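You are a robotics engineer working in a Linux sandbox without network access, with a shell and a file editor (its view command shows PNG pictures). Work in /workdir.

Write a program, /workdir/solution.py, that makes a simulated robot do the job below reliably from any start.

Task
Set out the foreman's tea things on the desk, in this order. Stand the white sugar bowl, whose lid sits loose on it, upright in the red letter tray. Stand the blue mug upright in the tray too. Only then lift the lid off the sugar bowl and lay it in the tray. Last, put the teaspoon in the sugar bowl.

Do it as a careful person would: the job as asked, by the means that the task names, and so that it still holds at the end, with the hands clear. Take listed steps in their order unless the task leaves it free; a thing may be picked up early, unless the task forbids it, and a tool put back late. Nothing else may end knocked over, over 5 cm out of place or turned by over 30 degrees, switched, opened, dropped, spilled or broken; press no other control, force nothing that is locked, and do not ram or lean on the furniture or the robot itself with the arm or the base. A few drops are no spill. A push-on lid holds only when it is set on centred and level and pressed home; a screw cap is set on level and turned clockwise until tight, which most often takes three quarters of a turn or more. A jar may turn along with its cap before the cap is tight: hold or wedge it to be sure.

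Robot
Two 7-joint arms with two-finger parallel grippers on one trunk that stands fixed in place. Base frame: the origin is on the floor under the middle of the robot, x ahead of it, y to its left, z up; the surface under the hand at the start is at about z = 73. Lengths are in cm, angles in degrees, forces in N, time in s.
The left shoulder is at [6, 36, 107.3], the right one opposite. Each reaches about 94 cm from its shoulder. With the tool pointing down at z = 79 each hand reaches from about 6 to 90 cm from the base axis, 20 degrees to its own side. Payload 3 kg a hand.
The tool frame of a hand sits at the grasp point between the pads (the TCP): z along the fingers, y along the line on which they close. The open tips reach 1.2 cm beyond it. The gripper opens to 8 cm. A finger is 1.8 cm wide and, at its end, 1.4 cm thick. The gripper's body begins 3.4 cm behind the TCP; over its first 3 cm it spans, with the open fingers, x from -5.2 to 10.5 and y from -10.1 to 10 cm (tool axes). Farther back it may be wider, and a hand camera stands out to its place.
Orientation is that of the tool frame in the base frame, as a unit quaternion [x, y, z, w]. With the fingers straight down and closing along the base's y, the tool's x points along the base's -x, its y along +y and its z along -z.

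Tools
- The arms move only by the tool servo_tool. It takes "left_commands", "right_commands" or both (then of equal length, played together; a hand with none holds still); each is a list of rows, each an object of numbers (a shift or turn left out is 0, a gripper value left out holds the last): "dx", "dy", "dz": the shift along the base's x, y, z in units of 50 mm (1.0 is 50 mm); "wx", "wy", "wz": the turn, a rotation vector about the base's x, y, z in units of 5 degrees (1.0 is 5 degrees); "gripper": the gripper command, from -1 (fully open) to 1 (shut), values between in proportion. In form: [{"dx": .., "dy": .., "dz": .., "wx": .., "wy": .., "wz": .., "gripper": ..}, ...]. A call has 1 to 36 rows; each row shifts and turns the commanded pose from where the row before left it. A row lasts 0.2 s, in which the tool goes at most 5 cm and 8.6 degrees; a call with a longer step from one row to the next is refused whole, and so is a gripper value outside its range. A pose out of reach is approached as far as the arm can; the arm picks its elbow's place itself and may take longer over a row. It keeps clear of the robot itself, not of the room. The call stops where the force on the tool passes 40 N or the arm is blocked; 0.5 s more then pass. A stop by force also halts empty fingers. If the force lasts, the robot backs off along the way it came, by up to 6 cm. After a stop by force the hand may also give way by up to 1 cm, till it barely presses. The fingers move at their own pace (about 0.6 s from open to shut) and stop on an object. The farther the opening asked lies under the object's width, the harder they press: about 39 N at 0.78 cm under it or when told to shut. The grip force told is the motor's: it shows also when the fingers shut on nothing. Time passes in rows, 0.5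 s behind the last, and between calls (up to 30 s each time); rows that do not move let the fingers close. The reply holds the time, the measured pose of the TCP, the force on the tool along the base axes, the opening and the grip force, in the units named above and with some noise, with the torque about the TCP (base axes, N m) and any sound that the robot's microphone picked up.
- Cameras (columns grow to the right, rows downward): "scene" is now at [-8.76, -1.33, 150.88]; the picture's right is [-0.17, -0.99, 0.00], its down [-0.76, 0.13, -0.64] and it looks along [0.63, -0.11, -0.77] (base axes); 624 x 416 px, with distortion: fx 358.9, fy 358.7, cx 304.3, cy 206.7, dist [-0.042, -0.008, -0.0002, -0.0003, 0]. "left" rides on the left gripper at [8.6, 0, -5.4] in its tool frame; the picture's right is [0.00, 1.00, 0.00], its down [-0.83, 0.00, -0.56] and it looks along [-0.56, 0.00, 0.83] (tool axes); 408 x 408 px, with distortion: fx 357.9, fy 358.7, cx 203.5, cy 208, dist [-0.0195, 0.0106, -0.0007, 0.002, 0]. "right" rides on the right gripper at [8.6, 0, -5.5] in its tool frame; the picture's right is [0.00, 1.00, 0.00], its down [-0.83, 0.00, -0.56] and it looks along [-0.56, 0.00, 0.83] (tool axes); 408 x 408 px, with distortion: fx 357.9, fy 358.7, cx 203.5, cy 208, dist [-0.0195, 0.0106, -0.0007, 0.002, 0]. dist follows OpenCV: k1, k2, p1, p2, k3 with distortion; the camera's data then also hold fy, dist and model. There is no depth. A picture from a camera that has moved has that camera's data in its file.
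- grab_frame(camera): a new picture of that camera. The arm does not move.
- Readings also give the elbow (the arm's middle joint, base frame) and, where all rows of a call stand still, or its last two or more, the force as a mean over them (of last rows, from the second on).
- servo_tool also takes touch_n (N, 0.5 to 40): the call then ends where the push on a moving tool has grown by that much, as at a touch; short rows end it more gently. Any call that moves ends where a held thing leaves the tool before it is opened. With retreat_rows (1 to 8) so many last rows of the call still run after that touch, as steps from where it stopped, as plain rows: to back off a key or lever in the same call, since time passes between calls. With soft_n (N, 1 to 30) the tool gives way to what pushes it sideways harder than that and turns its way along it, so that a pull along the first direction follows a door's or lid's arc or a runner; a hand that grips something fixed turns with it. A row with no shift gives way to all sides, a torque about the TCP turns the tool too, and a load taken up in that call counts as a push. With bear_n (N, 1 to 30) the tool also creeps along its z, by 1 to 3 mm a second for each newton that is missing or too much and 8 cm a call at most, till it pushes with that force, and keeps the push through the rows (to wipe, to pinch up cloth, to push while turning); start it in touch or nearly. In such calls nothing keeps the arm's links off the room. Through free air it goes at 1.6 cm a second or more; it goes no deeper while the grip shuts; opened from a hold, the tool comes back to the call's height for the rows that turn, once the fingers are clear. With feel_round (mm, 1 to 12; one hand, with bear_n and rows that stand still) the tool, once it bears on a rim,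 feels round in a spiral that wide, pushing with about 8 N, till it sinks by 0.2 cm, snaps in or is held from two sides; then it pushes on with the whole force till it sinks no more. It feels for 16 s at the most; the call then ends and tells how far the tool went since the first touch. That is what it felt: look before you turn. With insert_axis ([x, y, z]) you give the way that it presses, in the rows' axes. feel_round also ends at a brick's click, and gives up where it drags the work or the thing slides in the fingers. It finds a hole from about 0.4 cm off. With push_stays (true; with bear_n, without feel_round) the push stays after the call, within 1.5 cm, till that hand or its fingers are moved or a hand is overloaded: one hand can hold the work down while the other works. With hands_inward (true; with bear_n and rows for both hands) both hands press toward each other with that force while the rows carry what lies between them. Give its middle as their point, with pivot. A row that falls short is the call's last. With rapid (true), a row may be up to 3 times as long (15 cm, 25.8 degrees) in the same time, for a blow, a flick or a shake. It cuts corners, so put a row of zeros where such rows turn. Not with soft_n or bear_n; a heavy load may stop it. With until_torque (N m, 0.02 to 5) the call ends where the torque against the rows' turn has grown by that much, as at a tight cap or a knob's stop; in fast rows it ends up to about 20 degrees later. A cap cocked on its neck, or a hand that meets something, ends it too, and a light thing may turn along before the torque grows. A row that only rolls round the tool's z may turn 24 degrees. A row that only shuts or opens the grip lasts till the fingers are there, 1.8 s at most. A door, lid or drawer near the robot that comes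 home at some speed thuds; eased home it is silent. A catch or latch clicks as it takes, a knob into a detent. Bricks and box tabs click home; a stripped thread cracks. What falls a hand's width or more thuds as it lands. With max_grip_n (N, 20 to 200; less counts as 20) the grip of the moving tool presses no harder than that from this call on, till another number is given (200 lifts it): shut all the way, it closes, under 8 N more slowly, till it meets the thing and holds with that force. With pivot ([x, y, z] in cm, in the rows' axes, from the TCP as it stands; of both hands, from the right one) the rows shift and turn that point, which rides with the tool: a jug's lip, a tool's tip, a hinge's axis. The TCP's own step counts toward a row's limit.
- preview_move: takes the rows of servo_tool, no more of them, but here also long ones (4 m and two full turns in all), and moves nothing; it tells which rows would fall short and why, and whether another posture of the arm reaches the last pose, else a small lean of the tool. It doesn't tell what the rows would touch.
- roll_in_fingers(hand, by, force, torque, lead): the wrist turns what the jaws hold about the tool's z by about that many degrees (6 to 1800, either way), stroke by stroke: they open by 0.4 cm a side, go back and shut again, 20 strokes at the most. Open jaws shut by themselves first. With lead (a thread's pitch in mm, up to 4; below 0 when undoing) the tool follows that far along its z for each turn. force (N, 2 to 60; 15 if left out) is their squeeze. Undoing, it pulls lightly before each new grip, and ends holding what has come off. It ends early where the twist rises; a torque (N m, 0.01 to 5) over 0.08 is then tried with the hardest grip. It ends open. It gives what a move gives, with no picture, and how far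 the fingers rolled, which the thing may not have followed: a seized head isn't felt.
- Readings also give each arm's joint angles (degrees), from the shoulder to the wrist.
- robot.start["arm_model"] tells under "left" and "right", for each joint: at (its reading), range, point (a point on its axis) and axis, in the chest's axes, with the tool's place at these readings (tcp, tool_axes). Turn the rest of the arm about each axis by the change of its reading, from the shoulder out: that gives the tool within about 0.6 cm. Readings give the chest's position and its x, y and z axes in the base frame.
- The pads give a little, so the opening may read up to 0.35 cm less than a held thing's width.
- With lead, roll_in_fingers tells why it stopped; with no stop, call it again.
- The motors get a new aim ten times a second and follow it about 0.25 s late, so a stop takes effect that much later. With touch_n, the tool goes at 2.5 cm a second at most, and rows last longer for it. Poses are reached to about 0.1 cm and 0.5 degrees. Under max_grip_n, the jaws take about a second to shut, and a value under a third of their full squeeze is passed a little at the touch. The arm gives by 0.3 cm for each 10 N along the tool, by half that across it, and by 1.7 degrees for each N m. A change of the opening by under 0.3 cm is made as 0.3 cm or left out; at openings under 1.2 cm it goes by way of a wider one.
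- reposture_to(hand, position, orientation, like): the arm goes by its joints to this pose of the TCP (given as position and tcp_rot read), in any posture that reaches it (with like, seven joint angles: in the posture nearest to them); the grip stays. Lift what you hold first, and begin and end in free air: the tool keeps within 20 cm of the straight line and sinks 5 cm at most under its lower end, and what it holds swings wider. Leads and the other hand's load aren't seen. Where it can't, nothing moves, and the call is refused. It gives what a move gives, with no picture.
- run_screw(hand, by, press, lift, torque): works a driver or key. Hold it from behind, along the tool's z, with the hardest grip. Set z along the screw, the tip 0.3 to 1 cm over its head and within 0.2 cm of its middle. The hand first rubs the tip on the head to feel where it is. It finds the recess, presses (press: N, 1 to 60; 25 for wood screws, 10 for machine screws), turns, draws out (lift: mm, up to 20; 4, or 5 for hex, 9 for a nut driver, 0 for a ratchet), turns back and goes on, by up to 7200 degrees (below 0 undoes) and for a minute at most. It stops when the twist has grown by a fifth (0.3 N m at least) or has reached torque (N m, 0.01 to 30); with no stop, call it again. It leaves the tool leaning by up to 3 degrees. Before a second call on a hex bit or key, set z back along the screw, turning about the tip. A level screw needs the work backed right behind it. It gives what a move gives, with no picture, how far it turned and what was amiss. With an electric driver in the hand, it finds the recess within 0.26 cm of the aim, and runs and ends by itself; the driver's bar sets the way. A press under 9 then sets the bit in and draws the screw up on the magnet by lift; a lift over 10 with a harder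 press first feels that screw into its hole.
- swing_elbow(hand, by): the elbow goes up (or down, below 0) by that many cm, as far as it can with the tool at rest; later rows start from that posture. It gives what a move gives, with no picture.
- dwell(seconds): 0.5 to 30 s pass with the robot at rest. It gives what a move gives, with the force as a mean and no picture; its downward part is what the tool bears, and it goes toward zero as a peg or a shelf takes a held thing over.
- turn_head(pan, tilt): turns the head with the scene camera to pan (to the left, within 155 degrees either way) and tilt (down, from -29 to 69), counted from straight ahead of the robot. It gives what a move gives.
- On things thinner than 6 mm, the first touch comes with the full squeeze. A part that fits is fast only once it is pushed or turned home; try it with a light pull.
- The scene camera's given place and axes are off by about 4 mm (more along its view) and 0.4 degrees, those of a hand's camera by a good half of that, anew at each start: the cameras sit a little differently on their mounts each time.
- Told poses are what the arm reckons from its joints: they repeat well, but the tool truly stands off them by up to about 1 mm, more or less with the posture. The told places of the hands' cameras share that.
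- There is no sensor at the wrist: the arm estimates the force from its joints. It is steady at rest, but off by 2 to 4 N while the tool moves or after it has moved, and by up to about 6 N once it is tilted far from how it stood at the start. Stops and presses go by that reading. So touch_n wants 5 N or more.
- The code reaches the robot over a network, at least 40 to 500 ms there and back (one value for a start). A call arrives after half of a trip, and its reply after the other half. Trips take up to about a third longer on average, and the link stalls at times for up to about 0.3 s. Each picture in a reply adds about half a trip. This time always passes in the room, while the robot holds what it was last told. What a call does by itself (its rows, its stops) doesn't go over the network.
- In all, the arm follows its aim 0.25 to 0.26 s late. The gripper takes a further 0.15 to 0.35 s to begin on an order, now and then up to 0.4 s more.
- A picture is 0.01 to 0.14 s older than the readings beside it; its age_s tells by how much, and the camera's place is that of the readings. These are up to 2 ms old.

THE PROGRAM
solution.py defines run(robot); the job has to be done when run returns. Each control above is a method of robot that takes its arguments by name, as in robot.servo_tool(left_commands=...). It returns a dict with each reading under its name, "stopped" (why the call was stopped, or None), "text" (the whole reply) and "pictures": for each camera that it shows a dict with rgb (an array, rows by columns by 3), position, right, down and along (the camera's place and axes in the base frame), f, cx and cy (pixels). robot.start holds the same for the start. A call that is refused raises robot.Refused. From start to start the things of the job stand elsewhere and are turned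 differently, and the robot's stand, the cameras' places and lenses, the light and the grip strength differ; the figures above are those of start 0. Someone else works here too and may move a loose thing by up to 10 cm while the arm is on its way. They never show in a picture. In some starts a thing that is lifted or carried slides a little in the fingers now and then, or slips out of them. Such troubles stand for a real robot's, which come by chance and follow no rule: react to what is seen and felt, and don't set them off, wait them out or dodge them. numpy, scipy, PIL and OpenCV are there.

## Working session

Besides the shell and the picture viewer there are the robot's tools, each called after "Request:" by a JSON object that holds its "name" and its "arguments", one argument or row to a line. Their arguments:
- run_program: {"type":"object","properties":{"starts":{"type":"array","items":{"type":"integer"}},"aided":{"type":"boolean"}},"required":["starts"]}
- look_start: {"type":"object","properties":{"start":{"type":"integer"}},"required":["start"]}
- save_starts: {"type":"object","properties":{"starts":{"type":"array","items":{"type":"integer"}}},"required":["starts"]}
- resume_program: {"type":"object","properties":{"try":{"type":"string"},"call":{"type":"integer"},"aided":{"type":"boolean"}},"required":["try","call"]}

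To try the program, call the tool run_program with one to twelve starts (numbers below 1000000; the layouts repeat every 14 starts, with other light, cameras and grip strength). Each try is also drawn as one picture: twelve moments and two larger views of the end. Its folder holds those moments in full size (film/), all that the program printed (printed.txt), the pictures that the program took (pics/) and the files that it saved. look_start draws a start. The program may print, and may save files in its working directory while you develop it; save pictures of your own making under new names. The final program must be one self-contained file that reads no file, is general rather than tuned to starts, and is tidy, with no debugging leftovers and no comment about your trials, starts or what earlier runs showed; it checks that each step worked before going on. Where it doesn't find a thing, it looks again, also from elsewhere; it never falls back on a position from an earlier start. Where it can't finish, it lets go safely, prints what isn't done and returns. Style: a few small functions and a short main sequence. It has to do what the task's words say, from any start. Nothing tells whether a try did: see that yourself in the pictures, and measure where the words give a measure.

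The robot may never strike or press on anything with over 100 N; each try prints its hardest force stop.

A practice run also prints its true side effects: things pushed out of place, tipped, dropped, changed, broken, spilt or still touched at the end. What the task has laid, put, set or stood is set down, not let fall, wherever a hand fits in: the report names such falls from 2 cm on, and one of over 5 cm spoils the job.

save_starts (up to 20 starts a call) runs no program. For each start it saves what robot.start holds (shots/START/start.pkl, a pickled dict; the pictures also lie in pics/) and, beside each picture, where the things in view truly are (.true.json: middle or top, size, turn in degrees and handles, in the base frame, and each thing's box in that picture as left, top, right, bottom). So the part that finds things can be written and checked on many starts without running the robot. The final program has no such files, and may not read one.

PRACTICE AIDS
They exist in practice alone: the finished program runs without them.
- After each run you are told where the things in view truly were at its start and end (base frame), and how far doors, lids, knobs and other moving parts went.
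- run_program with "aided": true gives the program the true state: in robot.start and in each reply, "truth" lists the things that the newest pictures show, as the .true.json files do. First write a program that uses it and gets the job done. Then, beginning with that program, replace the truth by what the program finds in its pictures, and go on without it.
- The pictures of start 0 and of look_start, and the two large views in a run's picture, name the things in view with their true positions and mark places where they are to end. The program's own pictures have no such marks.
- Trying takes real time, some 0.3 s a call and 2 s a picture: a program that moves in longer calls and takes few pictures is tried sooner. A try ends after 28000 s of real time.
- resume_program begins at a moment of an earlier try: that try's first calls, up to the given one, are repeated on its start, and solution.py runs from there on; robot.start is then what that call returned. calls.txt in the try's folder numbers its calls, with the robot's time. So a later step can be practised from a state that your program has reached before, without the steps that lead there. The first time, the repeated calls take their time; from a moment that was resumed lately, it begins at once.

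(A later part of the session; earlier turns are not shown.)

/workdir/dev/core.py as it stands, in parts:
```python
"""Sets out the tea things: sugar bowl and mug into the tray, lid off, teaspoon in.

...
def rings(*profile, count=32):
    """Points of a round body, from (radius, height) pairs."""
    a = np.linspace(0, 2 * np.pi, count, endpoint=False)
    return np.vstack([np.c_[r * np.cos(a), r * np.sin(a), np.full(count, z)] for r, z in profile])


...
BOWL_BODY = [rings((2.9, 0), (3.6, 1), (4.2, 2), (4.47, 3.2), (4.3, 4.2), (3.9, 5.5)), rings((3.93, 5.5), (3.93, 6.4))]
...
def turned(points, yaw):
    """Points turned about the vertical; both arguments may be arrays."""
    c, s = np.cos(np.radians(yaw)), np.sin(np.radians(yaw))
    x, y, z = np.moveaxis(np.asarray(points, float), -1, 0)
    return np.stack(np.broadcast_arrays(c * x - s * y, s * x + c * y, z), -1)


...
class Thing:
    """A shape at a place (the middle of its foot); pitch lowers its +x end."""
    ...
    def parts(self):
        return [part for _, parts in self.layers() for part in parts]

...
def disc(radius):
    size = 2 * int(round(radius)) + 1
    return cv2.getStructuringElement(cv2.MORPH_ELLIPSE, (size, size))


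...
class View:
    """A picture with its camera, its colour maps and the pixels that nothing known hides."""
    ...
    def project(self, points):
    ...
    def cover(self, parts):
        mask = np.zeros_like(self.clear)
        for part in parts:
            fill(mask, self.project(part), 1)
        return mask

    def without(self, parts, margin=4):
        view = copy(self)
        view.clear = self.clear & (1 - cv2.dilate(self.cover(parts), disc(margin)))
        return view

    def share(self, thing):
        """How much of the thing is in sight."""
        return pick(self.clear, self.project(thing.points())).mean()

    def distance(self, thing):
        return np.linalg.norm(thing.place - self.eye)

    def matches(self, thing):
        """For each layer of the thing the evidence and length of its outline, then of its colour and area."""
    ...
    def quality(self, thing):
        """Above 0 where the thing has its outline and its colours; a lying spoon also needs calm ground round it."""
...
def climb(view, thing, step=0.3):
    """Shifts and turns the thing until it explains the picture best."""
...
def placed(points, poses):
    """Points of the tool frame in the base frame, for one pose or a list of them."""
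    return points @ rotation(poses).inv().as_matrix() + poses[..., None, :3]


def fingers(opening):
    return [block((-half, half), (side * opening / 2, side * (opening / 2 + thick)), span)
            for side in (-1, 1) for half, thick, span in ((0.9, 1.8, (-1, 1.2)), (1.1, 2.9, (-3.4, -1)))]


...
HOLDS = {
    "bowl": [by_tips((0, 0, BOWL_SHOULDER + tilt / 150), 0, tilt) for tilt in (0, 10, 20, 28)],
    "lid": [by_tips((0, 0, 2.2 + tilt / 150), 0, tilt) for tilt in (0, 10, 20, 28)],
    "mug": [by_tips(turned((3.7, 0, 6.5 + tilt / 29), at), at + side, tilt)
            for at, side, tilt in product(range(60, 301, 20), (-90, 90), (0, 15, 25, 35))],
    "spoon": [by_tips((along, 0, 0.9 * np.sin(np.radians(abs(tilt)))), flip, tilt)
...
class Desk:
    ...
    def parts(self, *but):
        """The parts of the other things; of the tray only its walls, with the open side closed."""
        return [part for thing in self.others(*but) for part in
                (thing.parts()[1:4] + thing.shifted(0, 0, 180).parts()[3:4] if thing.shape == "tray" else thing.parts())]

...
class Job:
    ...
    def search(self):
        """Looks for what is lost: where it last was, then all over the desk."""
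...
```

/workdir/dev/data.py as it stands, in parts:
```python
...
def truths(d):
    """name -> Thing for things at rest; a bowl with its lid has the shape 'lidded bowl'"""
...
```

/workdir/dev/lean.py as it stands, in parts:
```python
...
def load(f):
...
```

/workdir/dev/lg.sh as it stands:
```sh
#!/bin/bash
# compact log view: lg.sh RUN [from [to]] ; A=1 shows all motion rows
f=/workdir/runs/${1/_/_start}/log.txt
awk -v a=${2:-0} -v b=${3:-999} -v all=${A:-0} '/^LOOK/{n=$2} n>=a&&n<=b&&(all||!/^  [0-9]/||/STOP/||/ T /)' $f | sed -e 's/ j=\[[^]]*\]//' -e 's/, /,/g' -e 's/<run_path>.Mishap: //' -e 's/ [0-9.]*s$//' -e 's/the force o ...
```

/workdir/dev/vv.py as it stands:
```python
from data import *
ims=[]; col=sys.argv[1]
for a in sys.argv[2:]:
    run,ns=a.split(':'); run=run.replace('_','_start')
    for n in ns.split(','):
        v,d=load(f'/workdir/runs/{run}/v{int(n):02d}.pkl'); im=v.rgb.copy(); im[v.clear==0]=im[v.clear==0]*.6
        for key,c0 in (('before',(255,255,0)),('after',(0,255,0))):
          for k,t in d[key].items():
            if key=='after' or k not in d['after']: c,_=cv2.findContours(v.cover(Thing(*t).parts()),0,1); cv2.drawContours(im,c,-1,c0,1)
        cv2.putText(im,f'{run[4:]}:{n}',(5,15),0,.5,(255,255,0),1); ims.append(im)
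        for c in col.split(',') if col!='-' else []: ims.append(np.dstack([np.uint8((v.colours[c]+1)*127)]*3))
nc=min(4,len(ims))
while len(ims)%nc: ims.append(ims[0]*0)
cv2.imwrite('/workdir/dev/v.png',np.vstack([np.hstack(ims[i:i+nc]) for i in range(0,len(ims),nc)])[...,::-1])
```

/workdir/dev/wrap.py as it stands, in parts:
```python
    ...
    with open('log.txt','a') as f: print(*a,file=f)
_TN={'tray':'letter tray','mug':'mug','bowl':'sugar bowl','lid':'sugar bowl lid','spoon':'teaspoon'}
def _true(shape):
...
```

```bash
cd /workdir && A=1 dev/lg.sh 017_14 5 6 | head -30;  dev/lg.sh 017_14 15 40 | grep -v -e '^PLAN' -e '^HELD lid'| head -50; cd dev; python3 vv.py - 017_14:5,6,7
```

```text
LOOK 5 0.3s | lidded bowl q0.24 e=[0.41,0.33]
PLAN bowl right c=0.6 h=2 g=[73.0,3.3,79.4,45.0,20.0] r=[75.8,-33.1,79.8,40.0,20.0] goal=[76.1,-32.8,73.4],40
  39.2 r n=2  [71.22,1.35,86.27,44.77,19.99,0.12] F=[-0.9,2.8,-1.1] w=8.0  
LOOK 6 0.5s | lidded bowl q0.07 e=[0.3,0.37]
PLAN bowl right c=0.3 h=2 g=[72.9,3.4,79.4,45.0,20.0] r=[75.8,-33.1,79.8,40.0,20.0] goal=[76.1,-32.8,73.4],40
  40.9 r n=1  [71.14,1.36,86.27,44.78,20.09,0.07] F=[0.6,3.4,-2.1] w=8.0  
  44.0 r n=13 T [71.15,1.4,79.92,44.8,20.05,-0.04] F=[-0.2,3.4,-0.2] w=8.0  
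  45.6 r n=5  [72.95,3.23,79.92,44.77,19.99,0.12] F=[-0.6,1.7,-2.1] w=8.0  
  47.5 r n=6 T [72.98,3.23,79.33,44.77,19.99,0.12] F=[-0.1,2.6,1.1] w=8.0 STOP touch
  48.8 r n=4  [73.0,3.23,79.36,44.89,20.09,0.05] F=[-0.2,2.8,1.2] w=8.0  
  50.6 r n=4  [73.0,3.24,79.36,44.89,20.09,0.05] F=[-0.8,3.0,1.3] w=7.89  
HELD bowl [73.0,3.3,77.4] -174.0 tilt 10 foot 73.0
  52.5 r n=3  [72.98,3.35,80.89,44.88,19.98,0.1] F=[0.1,2.9,-5.0] w=7.74  
PLAN bowl right c=1.6 h=2 g=[72.9,3.4,79.4,0.0,20.0] r=[75.8,-33.1,79.8,40.0,20.0] goal=[76.1,-32.8,73.4],40
HELD bowl [75.8,-33.0,84.8] -179.0 tilt 10 foot 80.5
  56.8 r n=13  [75.79,-32.96,88.38,40.33,20.19,-0.17] F=[0.7,3.3,-3.5] w=7.74  
HELD bowl [75.8,-33.0,84.8] -179.0 tilt 10 foot 80.5
LOOK 15 0.4s LOST ['bowl']
LOOK 16 0.8s | mug q0.47 e=[0.04,-0.1] -0 LOST ['bowl']
LOOK 17 1.7s | spoon q0.35 e=[0.59,0.14] 0 | mug q0.49 e=[0.15,0.12] -0 LOST ['bowl']
MOVED bowl [33.7,-48.1,104.7] 138.0 -> [63.4,6.5,83.5] -139.0 tilt 10
MOVED bowl [63.4,6.5,83.5] -139.0 -> [63.4,6.4,76.7] -139.0 tilt 10
  111.9 r n=23 T [63.43,6.43,80.23,80.22,20.21,-0.15] F=[-0.8,3.3,-2.3] w=7.74 STOP touch
RELEASE bowl
MOVED bowl [63.4,6.4,76.7] -139.0 -> [63.3,5.9,76.2] -137.0 tilt 0
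LOOK 18 0.5s LOST ['bowl','lid']
LOOK 19 0.6s | lidded bowl q0.63 e=[0.2,-0.07]
LOOK 20 0.2s | lidded bowl q0.35 e=[0.16,0.14]
LOOK 21 0.4s | lidded bowl q0.12 e=[0.36,0.23]
  141.3 r n=13 T [63.0,3.7,79.55,75.05,-0.09,0.07] F=[1.1,1.0,0.4] w=8.0  
  144.8 r n=6 T [63.67,6.25,79.11,75.05,-0.09,0.07] F=[0.7,1.8,1.0] w=8.0 STOP touch
HELD bowl [63.5,5.9,77.7] -140.0 tilt 0 foot 74.5
HELD bowl [75.9,-33.0,85.4] -175.0 tilt 0 foot 82.1
HELD bowl [75.9,-33.0,85.4] -175.0 tilt 0 foot 82.1
LOOK 22
HELD bowl [75.9,-33.0,78.6] -175.0 tilt 0 foot 75.3
  156.9 r n=14 T [76.12,-32.84,81.44,39.88,0.07,-0.15] F=[0.0,1.3,-1.5] w=7.93  
HELD bowl [75.9,-33.0,76.7] -175.0 tilt 0 foot 73.4
  160.0 r n=12 T [76.16,-32.85,79.51,39.88,-0.04,-0.11] F=[0.5,0.4,-1.5] w=7.93 STOP touch
RELEASE bowl
HELD bowl [75.9,-33.0,76.6] -175.0 tilt 0 foot 73.4
LOOK 23 0.3s | lidded bowl q0.60 e=[0.48,-0.11]
LOOK 24 0.5s | mug q0.38 e=[0.03,0.02] 0
LOOK 25 0.4s | mug q0.26 e=[0.03,0.02] 0
  183.4 l n=11 T [71.16,24.16,80.65,-54.16,-0.11,0.46] F=[-1.0,-0.6,0.3] w=3.61  
HELD mug [66.5,22.1,79.1] 180.0 tilt 2 foot 74.2
HELD mug [61.9,0.3,80.1] 164.0 tilt 1 foot 75.2
HELD mug [61.9,0.4,80.1] 164.0 tilt 1 foot 75.2
LOOK 26
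HELD mug [61.9,0.4,79.1] 164.0 tilt 2 foot 74.2
  193.0 l n=2 T [66.99,1.16,82.18,-70.21,0.03,0.16] F=[0.8,1.8,-2.9] w=0.46  
HELD mug [62.0,0.4,77.8] 164.0 tilt 1 foot 72.9
  195.6 l n=12 T [67.08,1.19,80.79,-70.21,-0.0,0.0] F=[-0.6,1.8,-2.0] w=0.46 STOP touch
RELEASE mug
HELD mug [62.1,0.4,77.7] 164.0 tilt 0 foot 73.0
LOOK 27 0.5s | mug q0.48 e=[-0.11,0.12] 1
LOOK 28 0.4s | mug q0.41 e=[0.02,0.14] -1
LOOK 29 0.4s | mug q0.38 e=[-0.01,0.19] -6
  218.3 r n=11 T [67.36,-1.35,80.79,67.57,0.06,0.1] F=[0.7,1.1,0.9] w=3.58  
HELD mug [62.4,0.6,79.0] 161.0 tilt 2 foot 74.1
HELD mug [61.7,-48.3,83.3] 103.0 tilt 2 foot 78.4
HELD mug [61.7,-48.3,83.3] 103.0 tilt 2 foot 78.4
LOOK 30
HELD mug [61.8,-48.2,79.5] 103.0 tilt 2 foot 74.6
  231.0 r n=8 T [62.78,-53.55,82.72,9.76,0.23,-0.02] F=[-0.2,1.6,-1.2] w=0.58  
HELD mug [61.8,-48.3,78.2] 103.0 tilt 1 foot 73.3
  233.5 r n=12 T [62.82,-53.63,81.37,9.76,0.24,0.09] F=[-0.1,1.5,-1.6] w=0.58 STOP touch
```

View /workdir/dev/v.png

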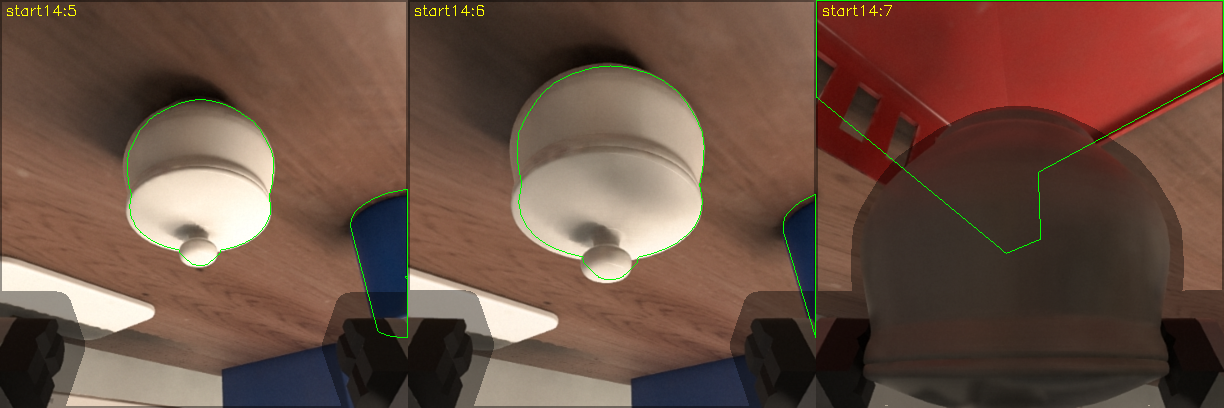

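```bash
cd /workdir/dev && cat vv.py && cat > alone.py <<'E'
import glob,pickle,sys,numpy as np,cv2
from core import *
rows=[];ims=[]
for f in sorted(glob.glob('/workdir/runs/*/v*.pkl')):
    d=pickle.load(open(f,'rb'))
    if d.get('held')!='bowl': continue
    T={t['name']:t for t in d['truth'] or []}
    b=T.get('sugar bowl'); l=T.get('sugar bowl lid'); p=d['pose']
    inb=b is not None and np.linalg.norm(np.subtract(b['centre'],p[:3]))<5; inl=l is not None and np.linalg.norm(np.subtract(l['centre'],p[:3]))<5
    rows.append((f,inb,inl,b and b['tilt'],b and b['size']))
    print(f[14:],inb,inl,b and b['tilt'],b and b['size'],np.round(p[3:5]))
pickle.dump(rows,open('alone.pkl','wb'))
E
python3 alone.py | awk '{print $2,$3,$5,$6,$7}' | sort | uniq -c
```

```text
from data import *
ims=[]; col=sys.argv[1]
for a in sys.argv[2:]:
    run,ns=a.split(':'); run=run.replace('_','_start')
    for n in ns.split(','):
        v,d=load(f'/workdir/runs/{run}/v{int(n):02d}.pkl'); im=v.rgb.copy(); im[v.clear==0]=im[v.clear==0]*.6
        for key,c0 in (('before',(255,255,0)),('after',(0,255,0))):
          for k,t in d[key].items():
            if key=='after' or k not in d['after']: c,_=cv2.findContours(v.cover(Thing(*t).parts()),0,1); cv2.drawContours(im,c,-1,c0,1)
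        cv2.putText(im,f'{run[4:]}:{n}',(5,15),0,.5,(255,255,0),1); ims.append(im)
        for c in col.split(',') if col!='-' else []: ims.append(np.dstack([np.uint8((v.colours[c]+1)*127)]*3))
nc=min(4,len(ims))
while len(ims)%nc: ims.append(ims[0]*0)
cv2.imwrite('/workdir/dev/v.png',np.vstack([np.hstack(ims[i:i+nc]) for i in range(0,len(ims),nc)])[...,::-1])
      5 False True [8.9, 8.9, 6.5]
      2 True False [8.9, 8.9, 6.5]
     29 True True [8.9, 8.9, 6.5]
```

```bash
cd /workdir/dev && cat data.py | head -30; cat > alone2.py <<'E'
from data import *
rows=pickle.load(open('alone.pkl','rb')); ims=[]
for f,inb,inl,tilt,_ in rows:
    d=pickle.load(open(f,'rb')); v=View(d['pic'],d['sideways']); p=d['pose']
    hold=min(HOLDS['bowl'],key=lambda h:abs(h[4]-p[4]))
    v=v.without([placed(part,p) for part in fingers(7.8)],14)
    bowl=Thing('lidded bowl',p[:3]-turned(hold[:3],p[3]))
    e,l,c,a=v.matches(bowl)[1]
    m=v.cover(BOWL_BODY and [q+bowl.place for q in BOWL_BODY])&v.clear&(1-v.cover(bowl.parts()[:2]))
    red=(v.logs[...,0]-v.logs[...,1])[m>0]
    ring=cv2.dilate(v.cover(bowl.parts()),disc(70))-cv2.dilate(v.cover(bowl.parts()),disc(30)); ro=(v.logs[...,0]-v.logs[...,1])[(ring&v.clear)>0]
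    print(f[14:],inb,inl,tilt,'col %.2f edge %.2f'%(c/a,e/l),'red',np.round(np.percentile(red,[10,50,90]),2),'ring',np.round(np.percentile(ro,[10,50,90]),2))
    im=v.rgb.copy(); cs,_=cv2.findContours(m,0,1); cv2.drawContours(im,cs,-1,(0,255,0) if inb else (255,255,0),2); ims.append(cv2.resize(im,(150,150),interpolation=cv2.INTER_AREA))
cv2.imwrite('v.png',np.vstack([np.hstack(ims[i:i+9]) for i in range(0,36,9)])[...,::-1])
E
python3 alone2.py
```

```text
import sys,glob,pickle,time
sys.path.insert(0,'/workdir/dev')
from core import *
import core
cv2.setNumThreads(1)
TN={'tray':'letter tray','mug':'mug','bowl':'sugar bowl','lid':'sugar bowl lid','spoon':'teaspoon'}
def truths(d):
    """name -> Thing for things at rest; a bowl with its lid has the shape 'lidded bowl'"""
    T={t['name']:t for t in d['truth']}; out={}
    for n in TN:
        t=T.get(TN[n])
        if t and n!=d['held'] and t['tilt']<8 and t['foot_top_z'][0]<73.6:
            p=np.r_[t['centre'][:2],max(t['foot_top_z'][0],73)]
            if n=='mug': p=p-turned((1.9,0,0),t['yaw'])
            out[n]=Thing(n,p,t['yaw'])
    if 'bowl' in out:
        l=T.get(TN['lid']); b=out['bowl']
        on=(d['held']!='lid' and abs(l['foot_top_z'][0]-b.place[2]-5.8)<.5 and np.hypot(*(l['centre'][:2]-b.place[:2]))<1) if l else d['lid_on']
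        if on: out['bowl']=replace(b,shape='lidded bowl')
    return out
def hide(T,n):
    P=[p for k,t in T.items() if k not in(n,'tray') for p in t.parts()]
    if 'tray' in T and n!='tray' and not in_tray(T['tray'],T.get(n,T['tray'].shifted(99,0))): P+=T['tray'].parts()[1:]
    return P
def load(f):
    d=pickle.load(open(f,'rb')); v=View(d['pic'],d['sideways']); v.clear=v.clear&np.unpackbits(d['clear']).reshape(408,408); return v,d
def files(*pats): return [f for a in pats for f in sorted(glob.glob(f'/workdir/runs/{a}/v*.pkl'))]
007_start0/v07.pkl True True 0 col 0.60 edge 0.16 red [0.11 0.2  0.32] ring [0.24 0.92 1.14]
007_start6/v07.pkl True True 0 col 0.94 edge 0.50 red [0.04 0.05 0.11] ring [0.8  0.87 0.95]
008_start0/v10.pkl True True 0 col 0.67 edge 0.53 red [0.1  0.2  0.36] ring [0.24 0.92 1.06]
008_start1/v07.pkl True True 0 col 0.77 edge -0.14 red [0.07 0.14 0.53] ring [0.21 0.9  1.28]
008_start4/v07.pkl True True 1 col 1.00 edge 0.71 red [0.04 0.07 0.21] ring [0.84 0.91 1.16]
008_start5/v07.pkl True True 0 col 0.89 edge 0.01 red [0.03 0.07 0.32] ring [-0.05  0.46  1.21]
008_start6/v07.pkl True True 0 col 0.87 edge 0.33 red [0.05 0.05 0.32] ring [0.79 0.87 0.95]
008_start7/v07.pkl True True 0 col 0.82 edge -0.23 red [0.07 0.16 0.44] ring [0.06 0.47 1.05]
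009_start0/v10.pkl True True 0 col 0.74 edge 0.29 red [0.08 0.17 0.38] ring [0.24 0.92 1.03]
009_start1/v07.pkl True True 0 col 0.87 edge 0.40 red [0.08 0.11 0.31] ring [0.13 0.88 1.23]
009_start2/v07.pkl True True 1 col 0.78 edge 0.03 red [0.09 0.13 0.46] ring [0.15 0.9  1.26]
009_start3/v07.pkl True True 0 col 0.61 edge 0.53 red [0.14 0.18 0.33] ring [0.24 0.95 1.32]
009_start4/v07.pkl False True 0 col 0.09 edge -0.18 red [0.07 0.82 1.26] ring [0.04 0.86 1.22]
009_start5/v07.pkl True True 0 col 0.85 edge 0.04 red [0.03 0.06 0.38] ring [-0.08  0.45  1.23]
009_start6/v07.pkl True True 0 col 0.98 edge 0.70 red [0.11 0.15 0.26] ring [0.1  0.76 1.27]
015_start10/v07.pkl False True 0 col 0.39 edge -0.12 red [0.04 0.26 1.31] ring [0.17 0.9  1.29]
015_start10/v16.pkl True True 0 col 0.68 edge -0.04 red [0.1  0.15 0.56] ring [0.17 0.9  1.28]
015_start3/v07.pkl False True 0 col 0.37 edge -0.18 red [0.07 0.22 1.1 ] ring [0.08 0.29 1.25]
015_start3/v16.pkl True True 0 col 0.61 edge 0.19 red [0.17 0.22 0.49] ring [0.28 0.96 1.32]
015_start4/v07.pkl False True 0 col 0.86 edge -0.06 red [0.02 0.04 0.16] ring [0.03 0.85 1.03]
015_start5/v07.pkl False True 0 col 0.63 edge -0.14 red [-0.12  0.    0.94] ring [-0.08  0.14  1.15]
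015_start7/v07.pkl True True 1 col 0.91 edge 0.19 red [0.01 0.02 0.08] ring [0.85 0.97 1.22]
015_start9/v10.pkl True True 0 col 0.67 edge 0.41 red [0.11 0.16 0.35] ring [0.22 0.87 1.18]
016_start1/v29.pkl True False 1 col 0.82 edge -0.07 red [0.05 0.09 0.47] ring [0.13 0.79 1.24]
016_start11/v10.pkl True True 0 col 0.80 edge 0.05 red [0.06 0.1  0.56] ring [0.17 0.88 1.21]
016_start12/v10.pkl True True 0 col -0.22 edge 0.50 red [0.16 0.2  0.39] ring [0.16 0.66 1.19]
016_start13/v26.pkl True True 0 col 0.93 edge 0.38 red [0.09 0.13 0.26] ring [0.22 0.89 1.21]
016_start2/v10.pkl True True 0 col 0.98 edge 0.29 red [0.09 0.13 0.25] ring [0.16 0.89 1.27]
016_start6/v25.pkl True False 0 col 0.86 edge -0.02 red [0.04 0.07 0.42] ring [0.02 0.76 1.2 ]
017_start12/v07.pkl True True 0 col -0.24 edge 0.16 red [0.16 0.21 0.45] ring [0.24 0.9  1.21]
017_start13/v07.pkl True True 1 col 0.79 edge 0.06 red [0.07 0.13 0.45] ring [0.22 0.9  1.2 ]
017_start14/v07.pkl True True 10 col -0.20 edge 0.15 red [0.16 0.2  0.44] ring [0.3  0.96 1.22]
017_start14/v22.pkl True True 0 col 0.45 edge 0.39 red [0.17 0.22 0.42] ring [0.28 0.94 1.14]
017_start16/v07.pkl True True 0 col 0.81 edge 0.02 red [0.04 0.1  0.41] ring [0.15 0.86 1.22]
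017_start4/v07.pkl True True 0 col 0.97 edge 0.93 red [0.04 0.06 0.22] ring [0.89 0.94 1.21]
017_start8/v13.pkl True True 0 col 0.22 edge 0.11 red [0.09 0.16 0.38] ring [0.06 0.18 1.15]
```

View /workdir/dev/v.png

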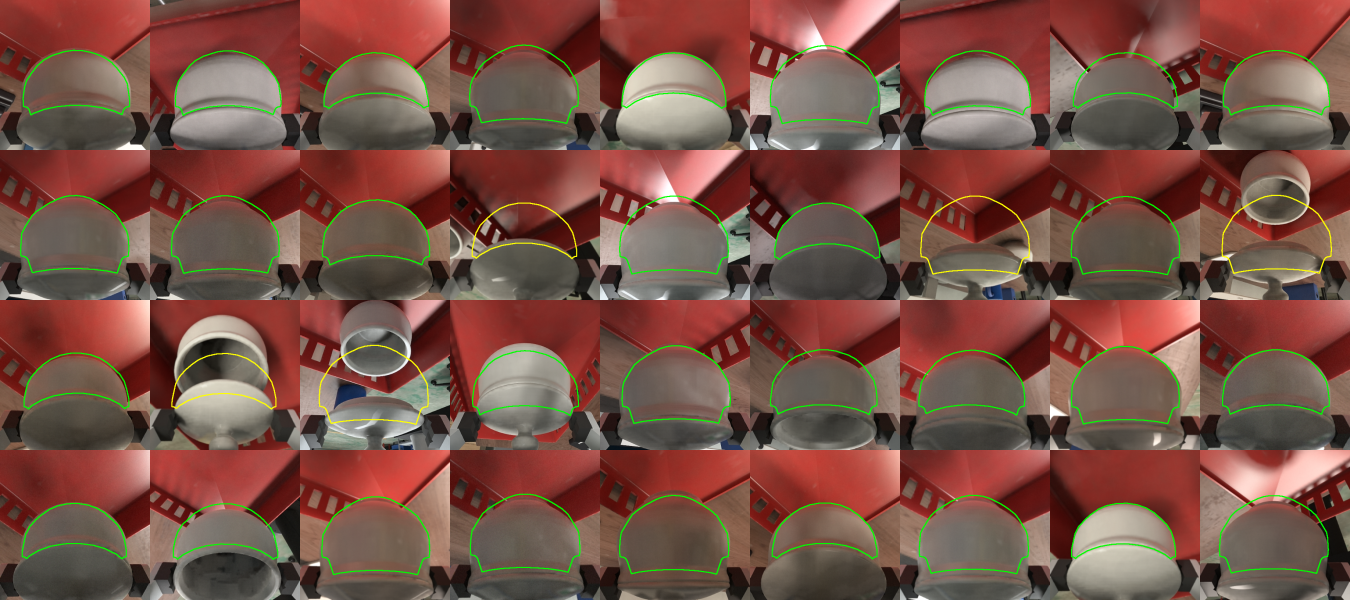

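```bash
cd /workdir/dev && cat > alone3.py <<'E'
from data import *
import re
rows=pickle.load(open('alone.pkl','rb'))
for f,inb,inl,tilt,_ in rows:
    d=pickle.load(open(f,'rb')); v=View(d['pic'],d['sideways']); p=d['pose']
    n=int(f[-6:-4]); L=open(f[:-7]+'log.txt').read().split(f'LOOK {n} ')[0].split(f'LOOK {n-1} ')[-1]
    ws=re.findall(r' w=([\d.]+)',L)
    hold=min(HOLDS['bowl'],key=lambda h:abs(h[4]-p[4]))
    bowl=Thing('lidded bowl',p[:3]-turned(hold[:3],p[3]))
    m=cv2.erode(v.cover([rings((3.6,1.5),(4.47,3.2),(4.3,4.2))+bowl.place])&(1-v.cover([rings((3.9,5.3),(3.9,6.5))+bowl.place])),disc(18))
    red=(v.logs[...,0]-v.logs[...,1])[m>0]; g=v.logs[...,1]
    tex=np.abs(cv2.GaussianBlur(g,(0,0),1.5)-cv2.GaussianBlur(g,(0,0),5))[m>0]
    print(f[14:],int(inb),int(inl),ws[-4:],m.sum(),'red>.56 %.2f med %.2f edges %.3f tex %.4f'%((red>.56).mean(),np.median(red),np.abs(v.edges)[m>0].mean(),tex.mean()))
E
python3 alone3.py
```

```text
007_start0/v07.pkl 1 1 ['8.01', '7.91', '7.91', '7.91'] 10915 red>.56 0.00 med 0.18 edges 0.067 tex 0.0030
007_start6/v07.pkl 1 1 ['8.01', '7.96', '7.96', '7.96'] 10802 red>.56 0.00 med 0.05 edges 0.077 tex 0.0043
008_start0/v10.pkl 1 1 ['8.01', '7.94', '7.94', '7.94'] 5286 red>.56 0.00 med 0.19 edges 0.096 tex 0.0035
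008_start1/v07.pkl 1 1 ['7.99', '7.92', '7.92', '7.92'] 18508 red>.56 0.00 med 0.13 edges 0.082 tex 0.0048
008_start4/v07.pkl 1 1 ['7.99', '7.96', '7.96', '7.96'] 5240 red>.56 0.00 med 0.05 edges 0.056 tex 0.0018
008_start5/v07.pkl 1 1 ['7.99', '7.91', '7.91', '7.91'] 18509 red>.56 0.00 med 0.07 edges 0.052 tex 0.0032
008_start6/v07.pkl 1 1 ['8.01', '7.96', '7.96', '7.96'] 10885 red>.56 0.00 med 0.05 edges 0.109 tex 0.0060
008_start7/v07.pkl 1 1 ['7.99', '7.92', '7.92', '7.92'] 5224 red>.56 0.00 med 0.15 edges 0.049 tex 0.0036
009_start0/v10.pkl 1 1 ['8.01', '7.94', '7.94', '7.94'] 10909 red>.56 0.00 med 0.16 edges 0.104 tex 0.0037
009_start1/v07.pkl 1 1 ['7.99', '7.92', '7.92', '7.92'] 18135 red>.56 0.00 med 0.10 edges 0.057 tex 0.0037
009_start2/v07.pkl 1 1 ['8.0', '7.94', '7.94', '7.94'] 18140 red>.56 0.00 med 0.13 edges 0.086 tex 0.0055
009_start3/v07.pkl 1 1 ['7.99', '7.94', '7.94', '7.92'] 11217 red>.56 0.00 med 0.16 edges 0.068 tex 0.0040
009_start4/v07.pkl 0 1 ['7.99', '7.92', '7.92', '7.6'] 5274 red>.56 0.69 med 0.81 edges 0.395 tex 0.0745
009_start5/v07.pkl 1 1 ['7.99', '7.87', '7.87', '7.87'] 18421 red>.56 0.00 med 0.08 edges 0.062 tex 0.0037
009_start6/v07.pkl 1 1 ['8.01', '7.96', '7.96', '7.96'] 5503 red>.56 0.00 med 0.14 edges 0.052 tex 0.0030
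015_start10/v07.pkl 0 1 ['8.0', '7.56', '7.56', '7.56'] 18527 red>.56 0.58 med 1.09 edges 0.455 tex 0.0667
015_start10/v16.pkl 1 1 ['8.0', '7.88', '7.88', '7.88'] 18374 red>.56 0.00 med 0.16 edges 0.068 tex 0.0042
015_start3/v07.pkl 0 1 ['7.99', '7.99', '7.58', '7.58'] 18448 red>.56 0.35 med 0.30 edges 0.383 tex 0.0753
015_start3/v16.pkl 1 1 ['7.99', '7.92', '7.92', '7.92'] 5295 red>.56 0.00 med 0.20 edges 0.067 tex 0.0041
015_start4/v07.pkl 0 1 ['7.99', '7.6', '7.6', '7.6'] 5197 red>.56 0.00 med 0.04 edges 0.278 tex 0.0167
015_start5/v07.pkl 0 1 ['7.99', '7.99', '7.57', '7.57'] 18710 red>.56 0.34 med 0.06 edges 0.444 tex 0.0869
015_start7/v07.pkl 1 1 ['7.99', '7.99', '7.64', '7.64'] 10873 red>.56 0.00 med 0.02 edges 0.163 tex 0.0139
015_start9/v10.pkl 1 1 ['8.01', '7.93', '7.93', '7.93'] 18277 red>.56 0.00 med 0.14 edges 0.066 tex 0.0043
016_start1/v29.pkl 1 0 ['7.99', '7.92', '7.92', '7.91'] 10977 red>.56 0.00 med 0.09 edges 0.076 tex 0.0035
016_start11/v10.pkl 1 1 ['8.01', '7.95', '7.95', '7.95'] 10784 red>.56 0.00 med 0.10 edges 0.068 tex 0.0038
016_start12/v10.pkl 1 1 ['7.99', '7.9', '7.9', '7.87'] 18192 red>.56 0.00 med 0.19 edges 0.046 tex 0.0030
016_start13/v26.pkl 1 1 ['7.99', '7.92', '7.92', '7.92'] 10929 red>.56 0.00 med 0.12 edges 0.089 tex 0.0058
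016_start2/v10.pkl 1 1 ['8.0', '7.95', '7.95', '7.95'] 5207 red>.56 0.00 med 0.10 edges 0.081 tex 0.0049
016_start6/v25.pkl 1 0 ['8.01', '7.96', '7.96', '7.96'] 5289 red>.56 0.00 med 0.07 edges 0.065 tex 0.0048
017_start12/v07.pkl 1 1 ['7.99', '7.92', '7.92', '7.92'] 18270 red>.56 0.00 med 0.20 edges 0.052 tex 0.0034
017_start13/v07.pkl 1 1 ['7.99', '7.92', '7.92', '7.92'] 18525 red>.56 0.00 med 0.14 edges 0.092 tex 0.0060
017_start14/v07.pkl 1 1 ['8.0', '7.89', '7.74', '7.74'] 18685 red>.56 0.00 med 0.22 edges 0.075 tex 0.0046
017_start14/v22.pkl 1 1 ['8.0', '7.93', '7.93', '7.93'] 5351 red>.56 0.00 med 0.21 edges 0.089 tex 0.0033
017_start16/v07.pkl 1 1 ['7.99', '7.96', '7.96', '7.96'] 18608 red>.56 0.00 med 0.10 edges 0.060 tex 0.0035
017_start4/v07.pkl 1 1 ['7.99', '7.96', '7.96', '7.96'] 5406 red>.56 0.00 med 0.05 edges 0.042 tex 0.0022
017_start8/v13.pkl 1 1 ['8.01', '7.87', '7.87', '7.87'] 18271 red>.56 0.00 med 0.17 edges 0.061 tex 0.0034
```

```bash
cd /workdir/dev && cat > along.py <<'E'
from data import *
from scipy.optimize import minimize
import collections
def sep(v,p,w=8.0):
    L,R=[placed(np.array([[0.9,s*w/2,0.3]]),p)[0] for s in(-1,1)]
    (c0,r0),(c1,r1)=v.project(L),v.project(R)
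    row=int((r0+r1)/2); prof=np.log(v.rgb[row-8:row+9,:,1].mean(0)+4); sl=np.gradient(prof); px=np.arange(len(sl))
    o=np.arange(-20,20,.25)
    a=o[np.argmax(np.interp(c0+o,px,cv2.GaussianBlur(sl[None],(0,0),1)[0]))]; b=o[np.argmax(-np.interp(c1+o,px,cv2.GaussianBlur(sl[None],(0,0),1)[0]))]
    depth=(L-v.eye)@v.axes[2]
    return a,b,depth*(1-(c1-c0)/(c1+b-c0-a)),depth,(c0,c1,row)
for run in sorted(glob.glob('/workdir/runs/01[67]_start*')):
    res=collections.defaultdict(list); fit=collections.defaultdict(list)
    for f in sorted(glob.glob(run+'/v*.pkl')):
        n=int(f[-6:-4]); v,d=load(f)
        side='left' if n in(1,2) else 'right' if n in (3,4) else None
        if side: res[side].append(np.round(sep(v,d['pose'])[:3],2).tolist()); key=d['sideways']; fit[key]=[side]
        T=truths(d)
        if not d['held'] and d['sideways'] in fit and len(fit[d['sideways']])<4:
          for k in ('bowl','mug'):
            if k in T and v.distance(T[k])<30 and v.share(T[k])>.85:
                best=[]
                for a in np.arange(-1.2,1.3,.15):
                    v2=copy(v); v2.eye=v.eye+a*v.axes[2]; t=climb(v2,T[k],.15); best.append((v2.quality(t),a))
                q,a=max(best); fit[d['sideways']].append(f'{k}:{a:.2f}({q:.2f} vs {best[8][0]:.2f})')
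    for k,x in fit.items(): print(run[14:],x[0],res[x[0]],x[1:],flush=True)
E
timeout 560 python3 along.py
```

```text
016_start1 right [[5.5, -15.0, -0.62], [0.5, -16.75, -0.53], [19.75, 19.0, -0.02], [4.25, -20.0, -0.75]] ['mug:0.30(0.44 vs 0.38)', 'mug:0.30(0.45 vs 0.41)', 'mug:0.45(0.44 vs 0.39)']
016_start1 right [[5.5, -15.0, -0.62], [0.5, -16.75, -0.53], [19.75, 19.0, -0.02], [4.25, -20.0, -0.75]] ['bowl:-0.45(0.60 vs 0.50)', 'bowl:-0.45(0.57 vs 0.45)']
016_start11 left [[1.75, -12.5, -0.43], [3.25, -20.0, -0.72]] ['mug:-0.15(0.44 vs 0.42)', 'mug:-0.30(0.44 vs 0.43)', 'mug:-0.15(0.35 vs 0.30)']
016_start11 right [[-13.25, -7.25, 0.17], [8.75, -8.75, -0.53]] ['bowl:0.75(0.62 vs 0.41)', 'bowl:0.60(0.52 vs 0.22)', 'bowl:0.75(0.58 vs 0.34)']
016_start12 left [[19.75, -17.75, -1.22], [19.75, -20.0, -1.31]] ['mug:0.15(0.45 vs 0.45)', 'mug:0.15(0.39 vs 0.38)', 'mug:-0.00(0.43 vs 0.43)']
016_start12 right [[-4.0, -17.75, -0.41], [16.0, -19.0, -1.13]] ['bowl:0.60(0.42 vs 0.30)', 'bowl:0.60(0.42 vs 0.22)', 'bowl:0.75(0.42 vs 0.33)']
016_start13 left [[11.0, -15.25, -0.82], [13.0, -13.0, -0.82]] ['bowl:0.45(0.59 vs 0.55)', 'mug:0.75(0.42 vs 0.33)']
016_start13 right [[-6.0, -16.5, -0.31], [19.75, -16.5, -1.17]] ['bowl:0.30(0.54 vs 0.49)', 'bowl:0.45(0.46 vs 0.33)', 'bowl:0.45(0.46 vs 0.37)']
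016_start2 left [[10.5, -13.5, -0.74], [15.5, -16.0, -1.0]] ['mug:-0.00(0.37 vs 0.37)', 'mug:0.15(0.37 vs 0.36)']
016_start2 right [[-3.75, -17.0, -0.4], [19.75, -17.5, -1.21]] ['bowl:0.15(0.50 vs 0.48)', 'bowl:0.15(0.45 vs 0.40)', 'bowl:0.30(0.22 vs 0.19)']
016_start6 left [[2.0, -20.0, -0.68], [19.75, -20.0, -1.32]] ['bowl:0.30(0.55 vs 0.53)', 'bowl:0.15(0.48 vs 0.47)', 'mug:-0.00(0.44 vs 0.44)']
016_start6 right [[2.0, -13.75, -0.47], [2.5, -20.0, -0.7]] ['bowl:-0.30(0.60 vs 0.52)', 'bowl:-0.30(0.59 vs 0.49)']
017_start12 left [[19.75, -18.0, -1.23], [19.75, -18.25, -1.24]] ['mug:0.15(0.46 vs 0.44)', 'mug:0.15(0.40 vs 0.37)']
017_start12 right [[-3.5, -17.75, -0.42], [17.75, -17.25, -1.13]] ['bowl:0.60(0.42 vs 0.32)', 'bowl:0.45(0.41 vs 0.26)', 'bowl:0.45(0.45 vs 0.40)']
017_start13 left [[10.75, -16.0, -0.83], [13.0, -13.0, -0.82]] ['mug:0.90(0.41 vs 0.33)', 'mug:0.75(0.43 vs 0.35)']
017_start13 right [[-5.5, -17.5, -0.35], [19.75, -16.75, -1.18]] ['bowl:0.45(0.53 vs 0.49)', 'bowl:0.45(0.47 vs 0.34)', 'bowl:0.30(0.53 vs 0.49)']
017_start14 left [[5.0, -11.5, -0.5], [2.5, -12.0, -0.44]] ['mug:-0.30(0.43 vs 0.38)']
017_start14 right [[19.75, -14.0, -1.08], [16.25, -15.0, -0.99]] ['bowl:0.60(0.38 vs 0.24)', 'bowl:0.75(0.32 vs 0.08)', 'bowl:0.45(0.43 vs 0.34)']
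017_start16 left [[-1.75, -20.0, -0.55], [19.75, -20.0, -1.32]] ['mug:0.30(0.36 vs 0.33)', 'mug:0.30(0.46 vs 0.44)', 'mug:0.30(0.39 vs 0.30)']
017_start16 right [[-5.0, -13.75, -0.26], [19.75, -15.5, -1.13]] ['bowl:0.45(0.54 vs 0.48)', 'bowl:0.45(0.49 vs 0.31)', 'bowl:0.60(0.59 vs 0.52)']
017_start4 left [[-0.5, -16.0, -0.47], [-4.25, -17.75, -0.41]] ['bowl:-0.15(0.57 vs 0.56)', 'bowl:-0.15(0.54 vs 0.53)', 'mug:-0.45(0.33 vs 0.26)']
017_start4 right [[-6.5, -20.0, -0.4], [-4.5, -18.5, -0.42]] ['bowl:0.45(0.62 vs 0.58)', 'bowl:0.30(0.52 vs 0.45)']
017_start8 left [[19.75, -20.0, -1.31], [19.5, -20.0, -1.31]] ['bowl:0.30(0.55 vs 0.54)', 'bowl:0.30(0.50 vs 0.44)', 'mug:0.15(0.47 vs 0.45)']
017_start8 right [[-8.5, -20.0, -0.34], [19.75, -20.0, -1.31]] ['bowl:-0.00(0.39 vs 0.39)', 'bowl:0.15(0.36 vs 0.34)', 'bowl:0.15(0.36 vs 0.36)']
```

```bash
cd /workdir/dev && cat > along2.py <<'E'
from data import *
ims=[]
for r,n in (('017_start14',3),('017_start13',1),('016_start6',3),('017_start4',1),('017_start8',4),('017_start16',3)):
    v,d=load(f'/workdir/runs/{r}/v{n:02d}.pkl'); p=d['pose']
    im=np.uint8(255*(v.rgb/255.)**.55); im=cv2.resize(im,None,fx=3,fy=3,interpolation=cv2.INTER_CUBIC)
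    for s in(-1,1):
        for x in(.9,-.9):
            for z in(1.2,.3,-1): cv2.circle(im,tuple(int(3*c+1) for c in v.project(placed(np.array([[x,s*4,z]]),p)[0])),2,(0,255,0),-1)
    ims.append(np.hstack([im[280*3:,:110*3],im[280*3:,-110*3:]]))
cv2.imwrite('v.png',np.vstack([np.hstack(ims[i:i+2]) for i in range(0,6,2)])[...,::-1])
E
python3 along2.py
```

```text
(no output)
```

View /workdir/dev/v.png

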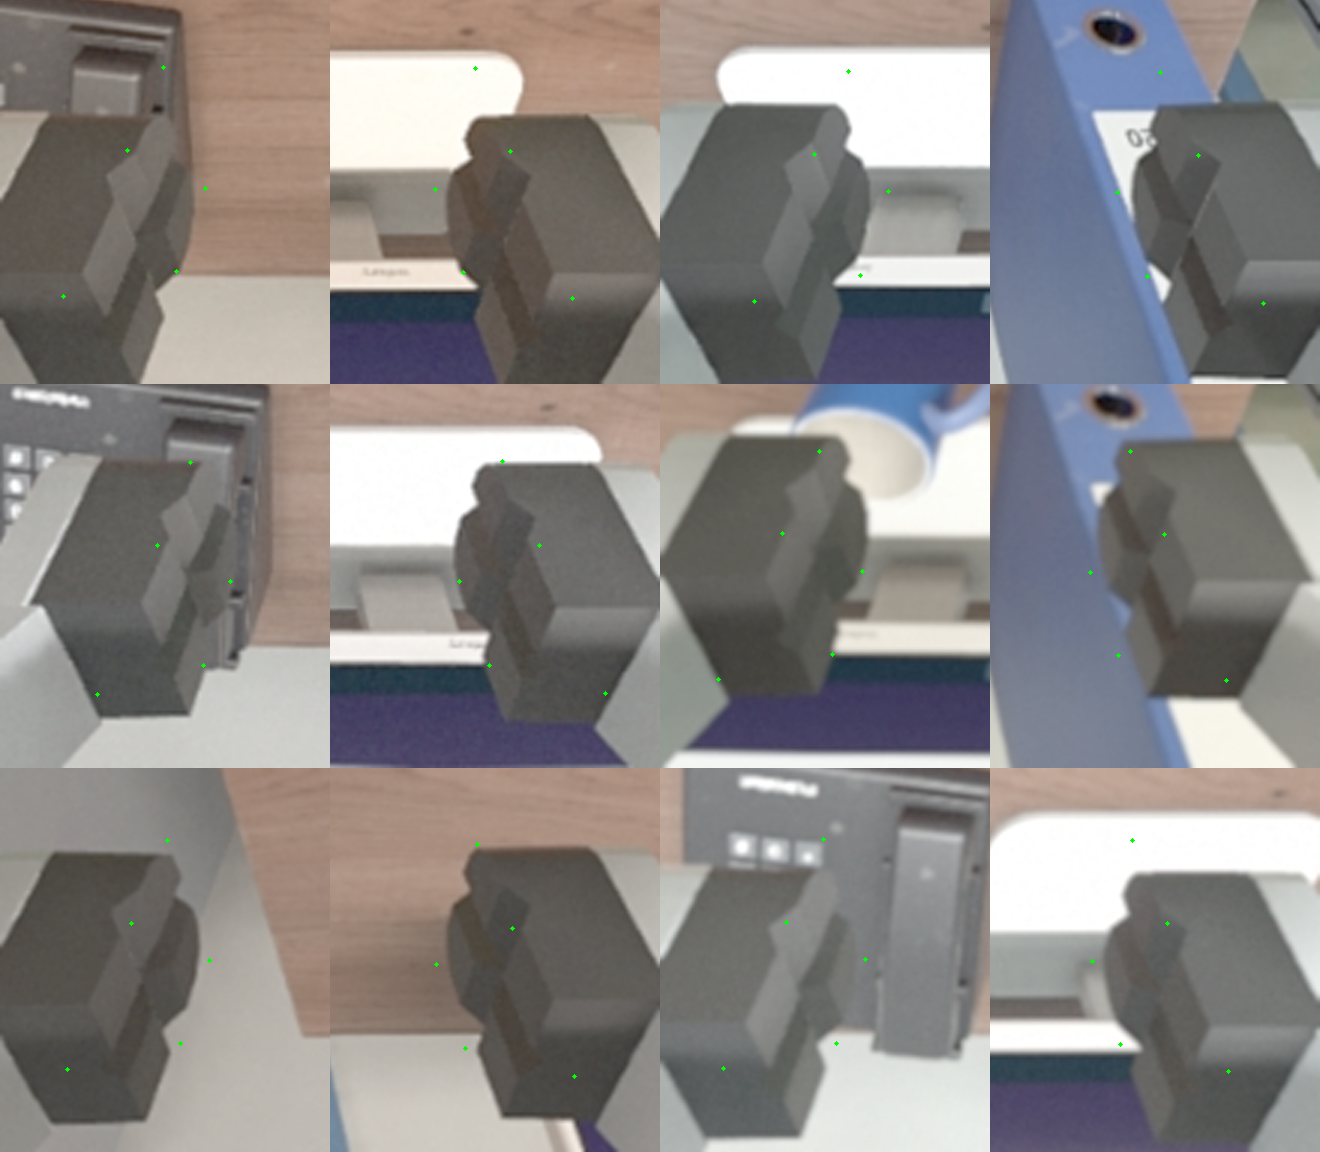

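```bash
cd /workdir/dev && ls ../runs/017_start14/pics | head -12; ls ../runs/017_start14/pics | wc -l; cat ../runs/017_start14/pics/$(ls ../runs/017_start14/pics | grep json | sed -n 5p) | head -c 900; head -8 ../runs/017_start14/calls.txt | cut -c1-200
```

```text
000_left.json
000_left.png
000_right.json
000_right.png
000_scene.json
000_scene.png
002_left.json
002_left.png
006_right.json
006_right.png
011_left.json
011_left.png
104
{"position": [53.39, -28.56, 107.3], "right": [0.0012, 1.0, 0.0001], "down": [0.8267, -0.0011, 0.5626], "along": [0.5626, -0.0006, -0.8267], "f": 357.9, "cx": 203.5, "cy": 208.0, "fy": 358.7, "dist": [-0.0195, 0.0106, -0.0007, 0.002, 0], "model": "radial", "age_s": 0.026}1 2.2 s servo_tool
2 2.2 s grab_frame
3 4.5 s servo_tool
4 6.4 s servo_tool
5 6.5 s grab_frame
6 8.7 s servo_tool
7 11.9 s servo_tool
8 14.1 s servo_tool
```

```bash
cd /workdir/dev && cat > along3.py <<'E'
from data import *
import json,re
ims=[]; out={}
for r in ['017_start14','017_start13','016_start6','017_start4','017_start8','017_start16','016_start1','016_start11','017_start12','016_start2']:
    for side,k in (('left',0),('right',1)):
        fs=sorted(glob.glob(f'/workdir/runs/{r}/pics/*_{side}.png')); f=fs[1]; f0=fs[0]
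        pic=json.load(open(f[:-3]+'json')); pic['rgb']=cv2.imread(f)[...,::-1]; v=View(pic)
        line=[l for l in open(f'/workdir/runs/{r}/log.txt') if re.match(r'  [\d.]+ '+side[0],l)][0]
        p=np.array(eval(re.search(r'\[.*?\]',line).group()))
        spot=placed(np.array([[0.9,0,0.3]]),p)[0]; column,row=v.project(spot)
        slope = np.gradient(np.log(v.rgb[int(row) - 8:int(row) + 9, :, 1].mean(0) + 4)); pixel=np.arange(len(slope))
        offsets,reach=np.arange(-25,25,.25)[:,None],np.arange(28,48,.25)
        m=np.maximum(-np.interp(column+offsets-reach,pixel,slope),0)*np.maximum(np.interp(column+offsets+reach,pixel,slope),0)
        i=np.argmax(m.sum(1)); rr=(m[i]**2@reach)/(m[i]**2).sum(); depth=(spot-v.eye)@v.axes[2]
        print(r,side,offsets[i],round(rr,2),'depth %.2f f %.1f half %.3f'%(depth,v.focal[0],rr*depth/v.focal[0]))
        im=np.uint8(255*(v.rgb/255.)**.55); im=cv2.resize(im,None,fx=2,fy=2,interpolation=cv2.INTER_CUBIC)
        for x in(.9,-.9):
            for z in(1.2,.3,-1): cv2.circle(im,tuple(int(2*c+.5) for c in v.project(placed(np.array([[x,0,z]]),p)[0])),2,(0,255,0),-1)
        ims.append(im[280*2:,138*2:270*2])
cv2.imwrite('v.png',np.vstack([np.hstack(ims[i:i+5]) for i in range(0,10,5)])[...,::-1])
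E
python3 along3.py
```

```text
017_start14 left [0.75] 31.31 depth 9.03 f 357.9 half 0.790
017_start14 right [-4.25] 31.96 depth 8.95 f 357.9 half 0.799
017_start13 left [4.75] 32.73 depth 9.04 f 357.9 half 0.827
017_start13 right [3.75] 32.13 depth 9.02 f 357.9 half 0.810
016_start6 left [5.75] 32.06 depth 9.06 f 357.9 half 0.812
016_start6 right [4.] 31.83 depth 9.07 f 357.9 half 0.807
017_start4 left [-3.75] 32.93 depth 9.04 f 357.9 half 0.832
017_start4 right [-6.5] 33.14 depth 9.03 f 357.9 half 0.836
017_start8 left [6.5] 31.99 depth 9.08 f 357.9 half 0.811
017_start8 right [-2.] 33.09 depth 9.06 f 357.9 half 0.838
017_start16 left [-0.5] 33.49 depth 9.06 f 357.9 half 0.848
017_start16 right [-3.] 32.08 depth 9.04 f 357.9 half 0.810
016_start1 left [2.75] 33.41 depth 9.06 f 357.9 half 0.846
016_start1 right [-2.] 31.03 depth 9.05 f 357.9 half 0.785
016_start11 left [8.25] 32.13 depth 9.09 f 357.9 half 0.816
016_start11 right [-8.25] 33.64 depth 9.06 f 357.9 half 0.852
017_start12 left [-4.25] 32.18 depth 9.04 f 357.9 half 0.813
017_start12 right [-0.75] 31.43 depth 9.00 f 357.9 half 0.791
016_start2 left [-2.5] 34.12 depth 9.03 f 357.9 half 0.861
016_start2 right [-3.5] 32.35 depth 9.01 f 357.9 half 0.815
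```

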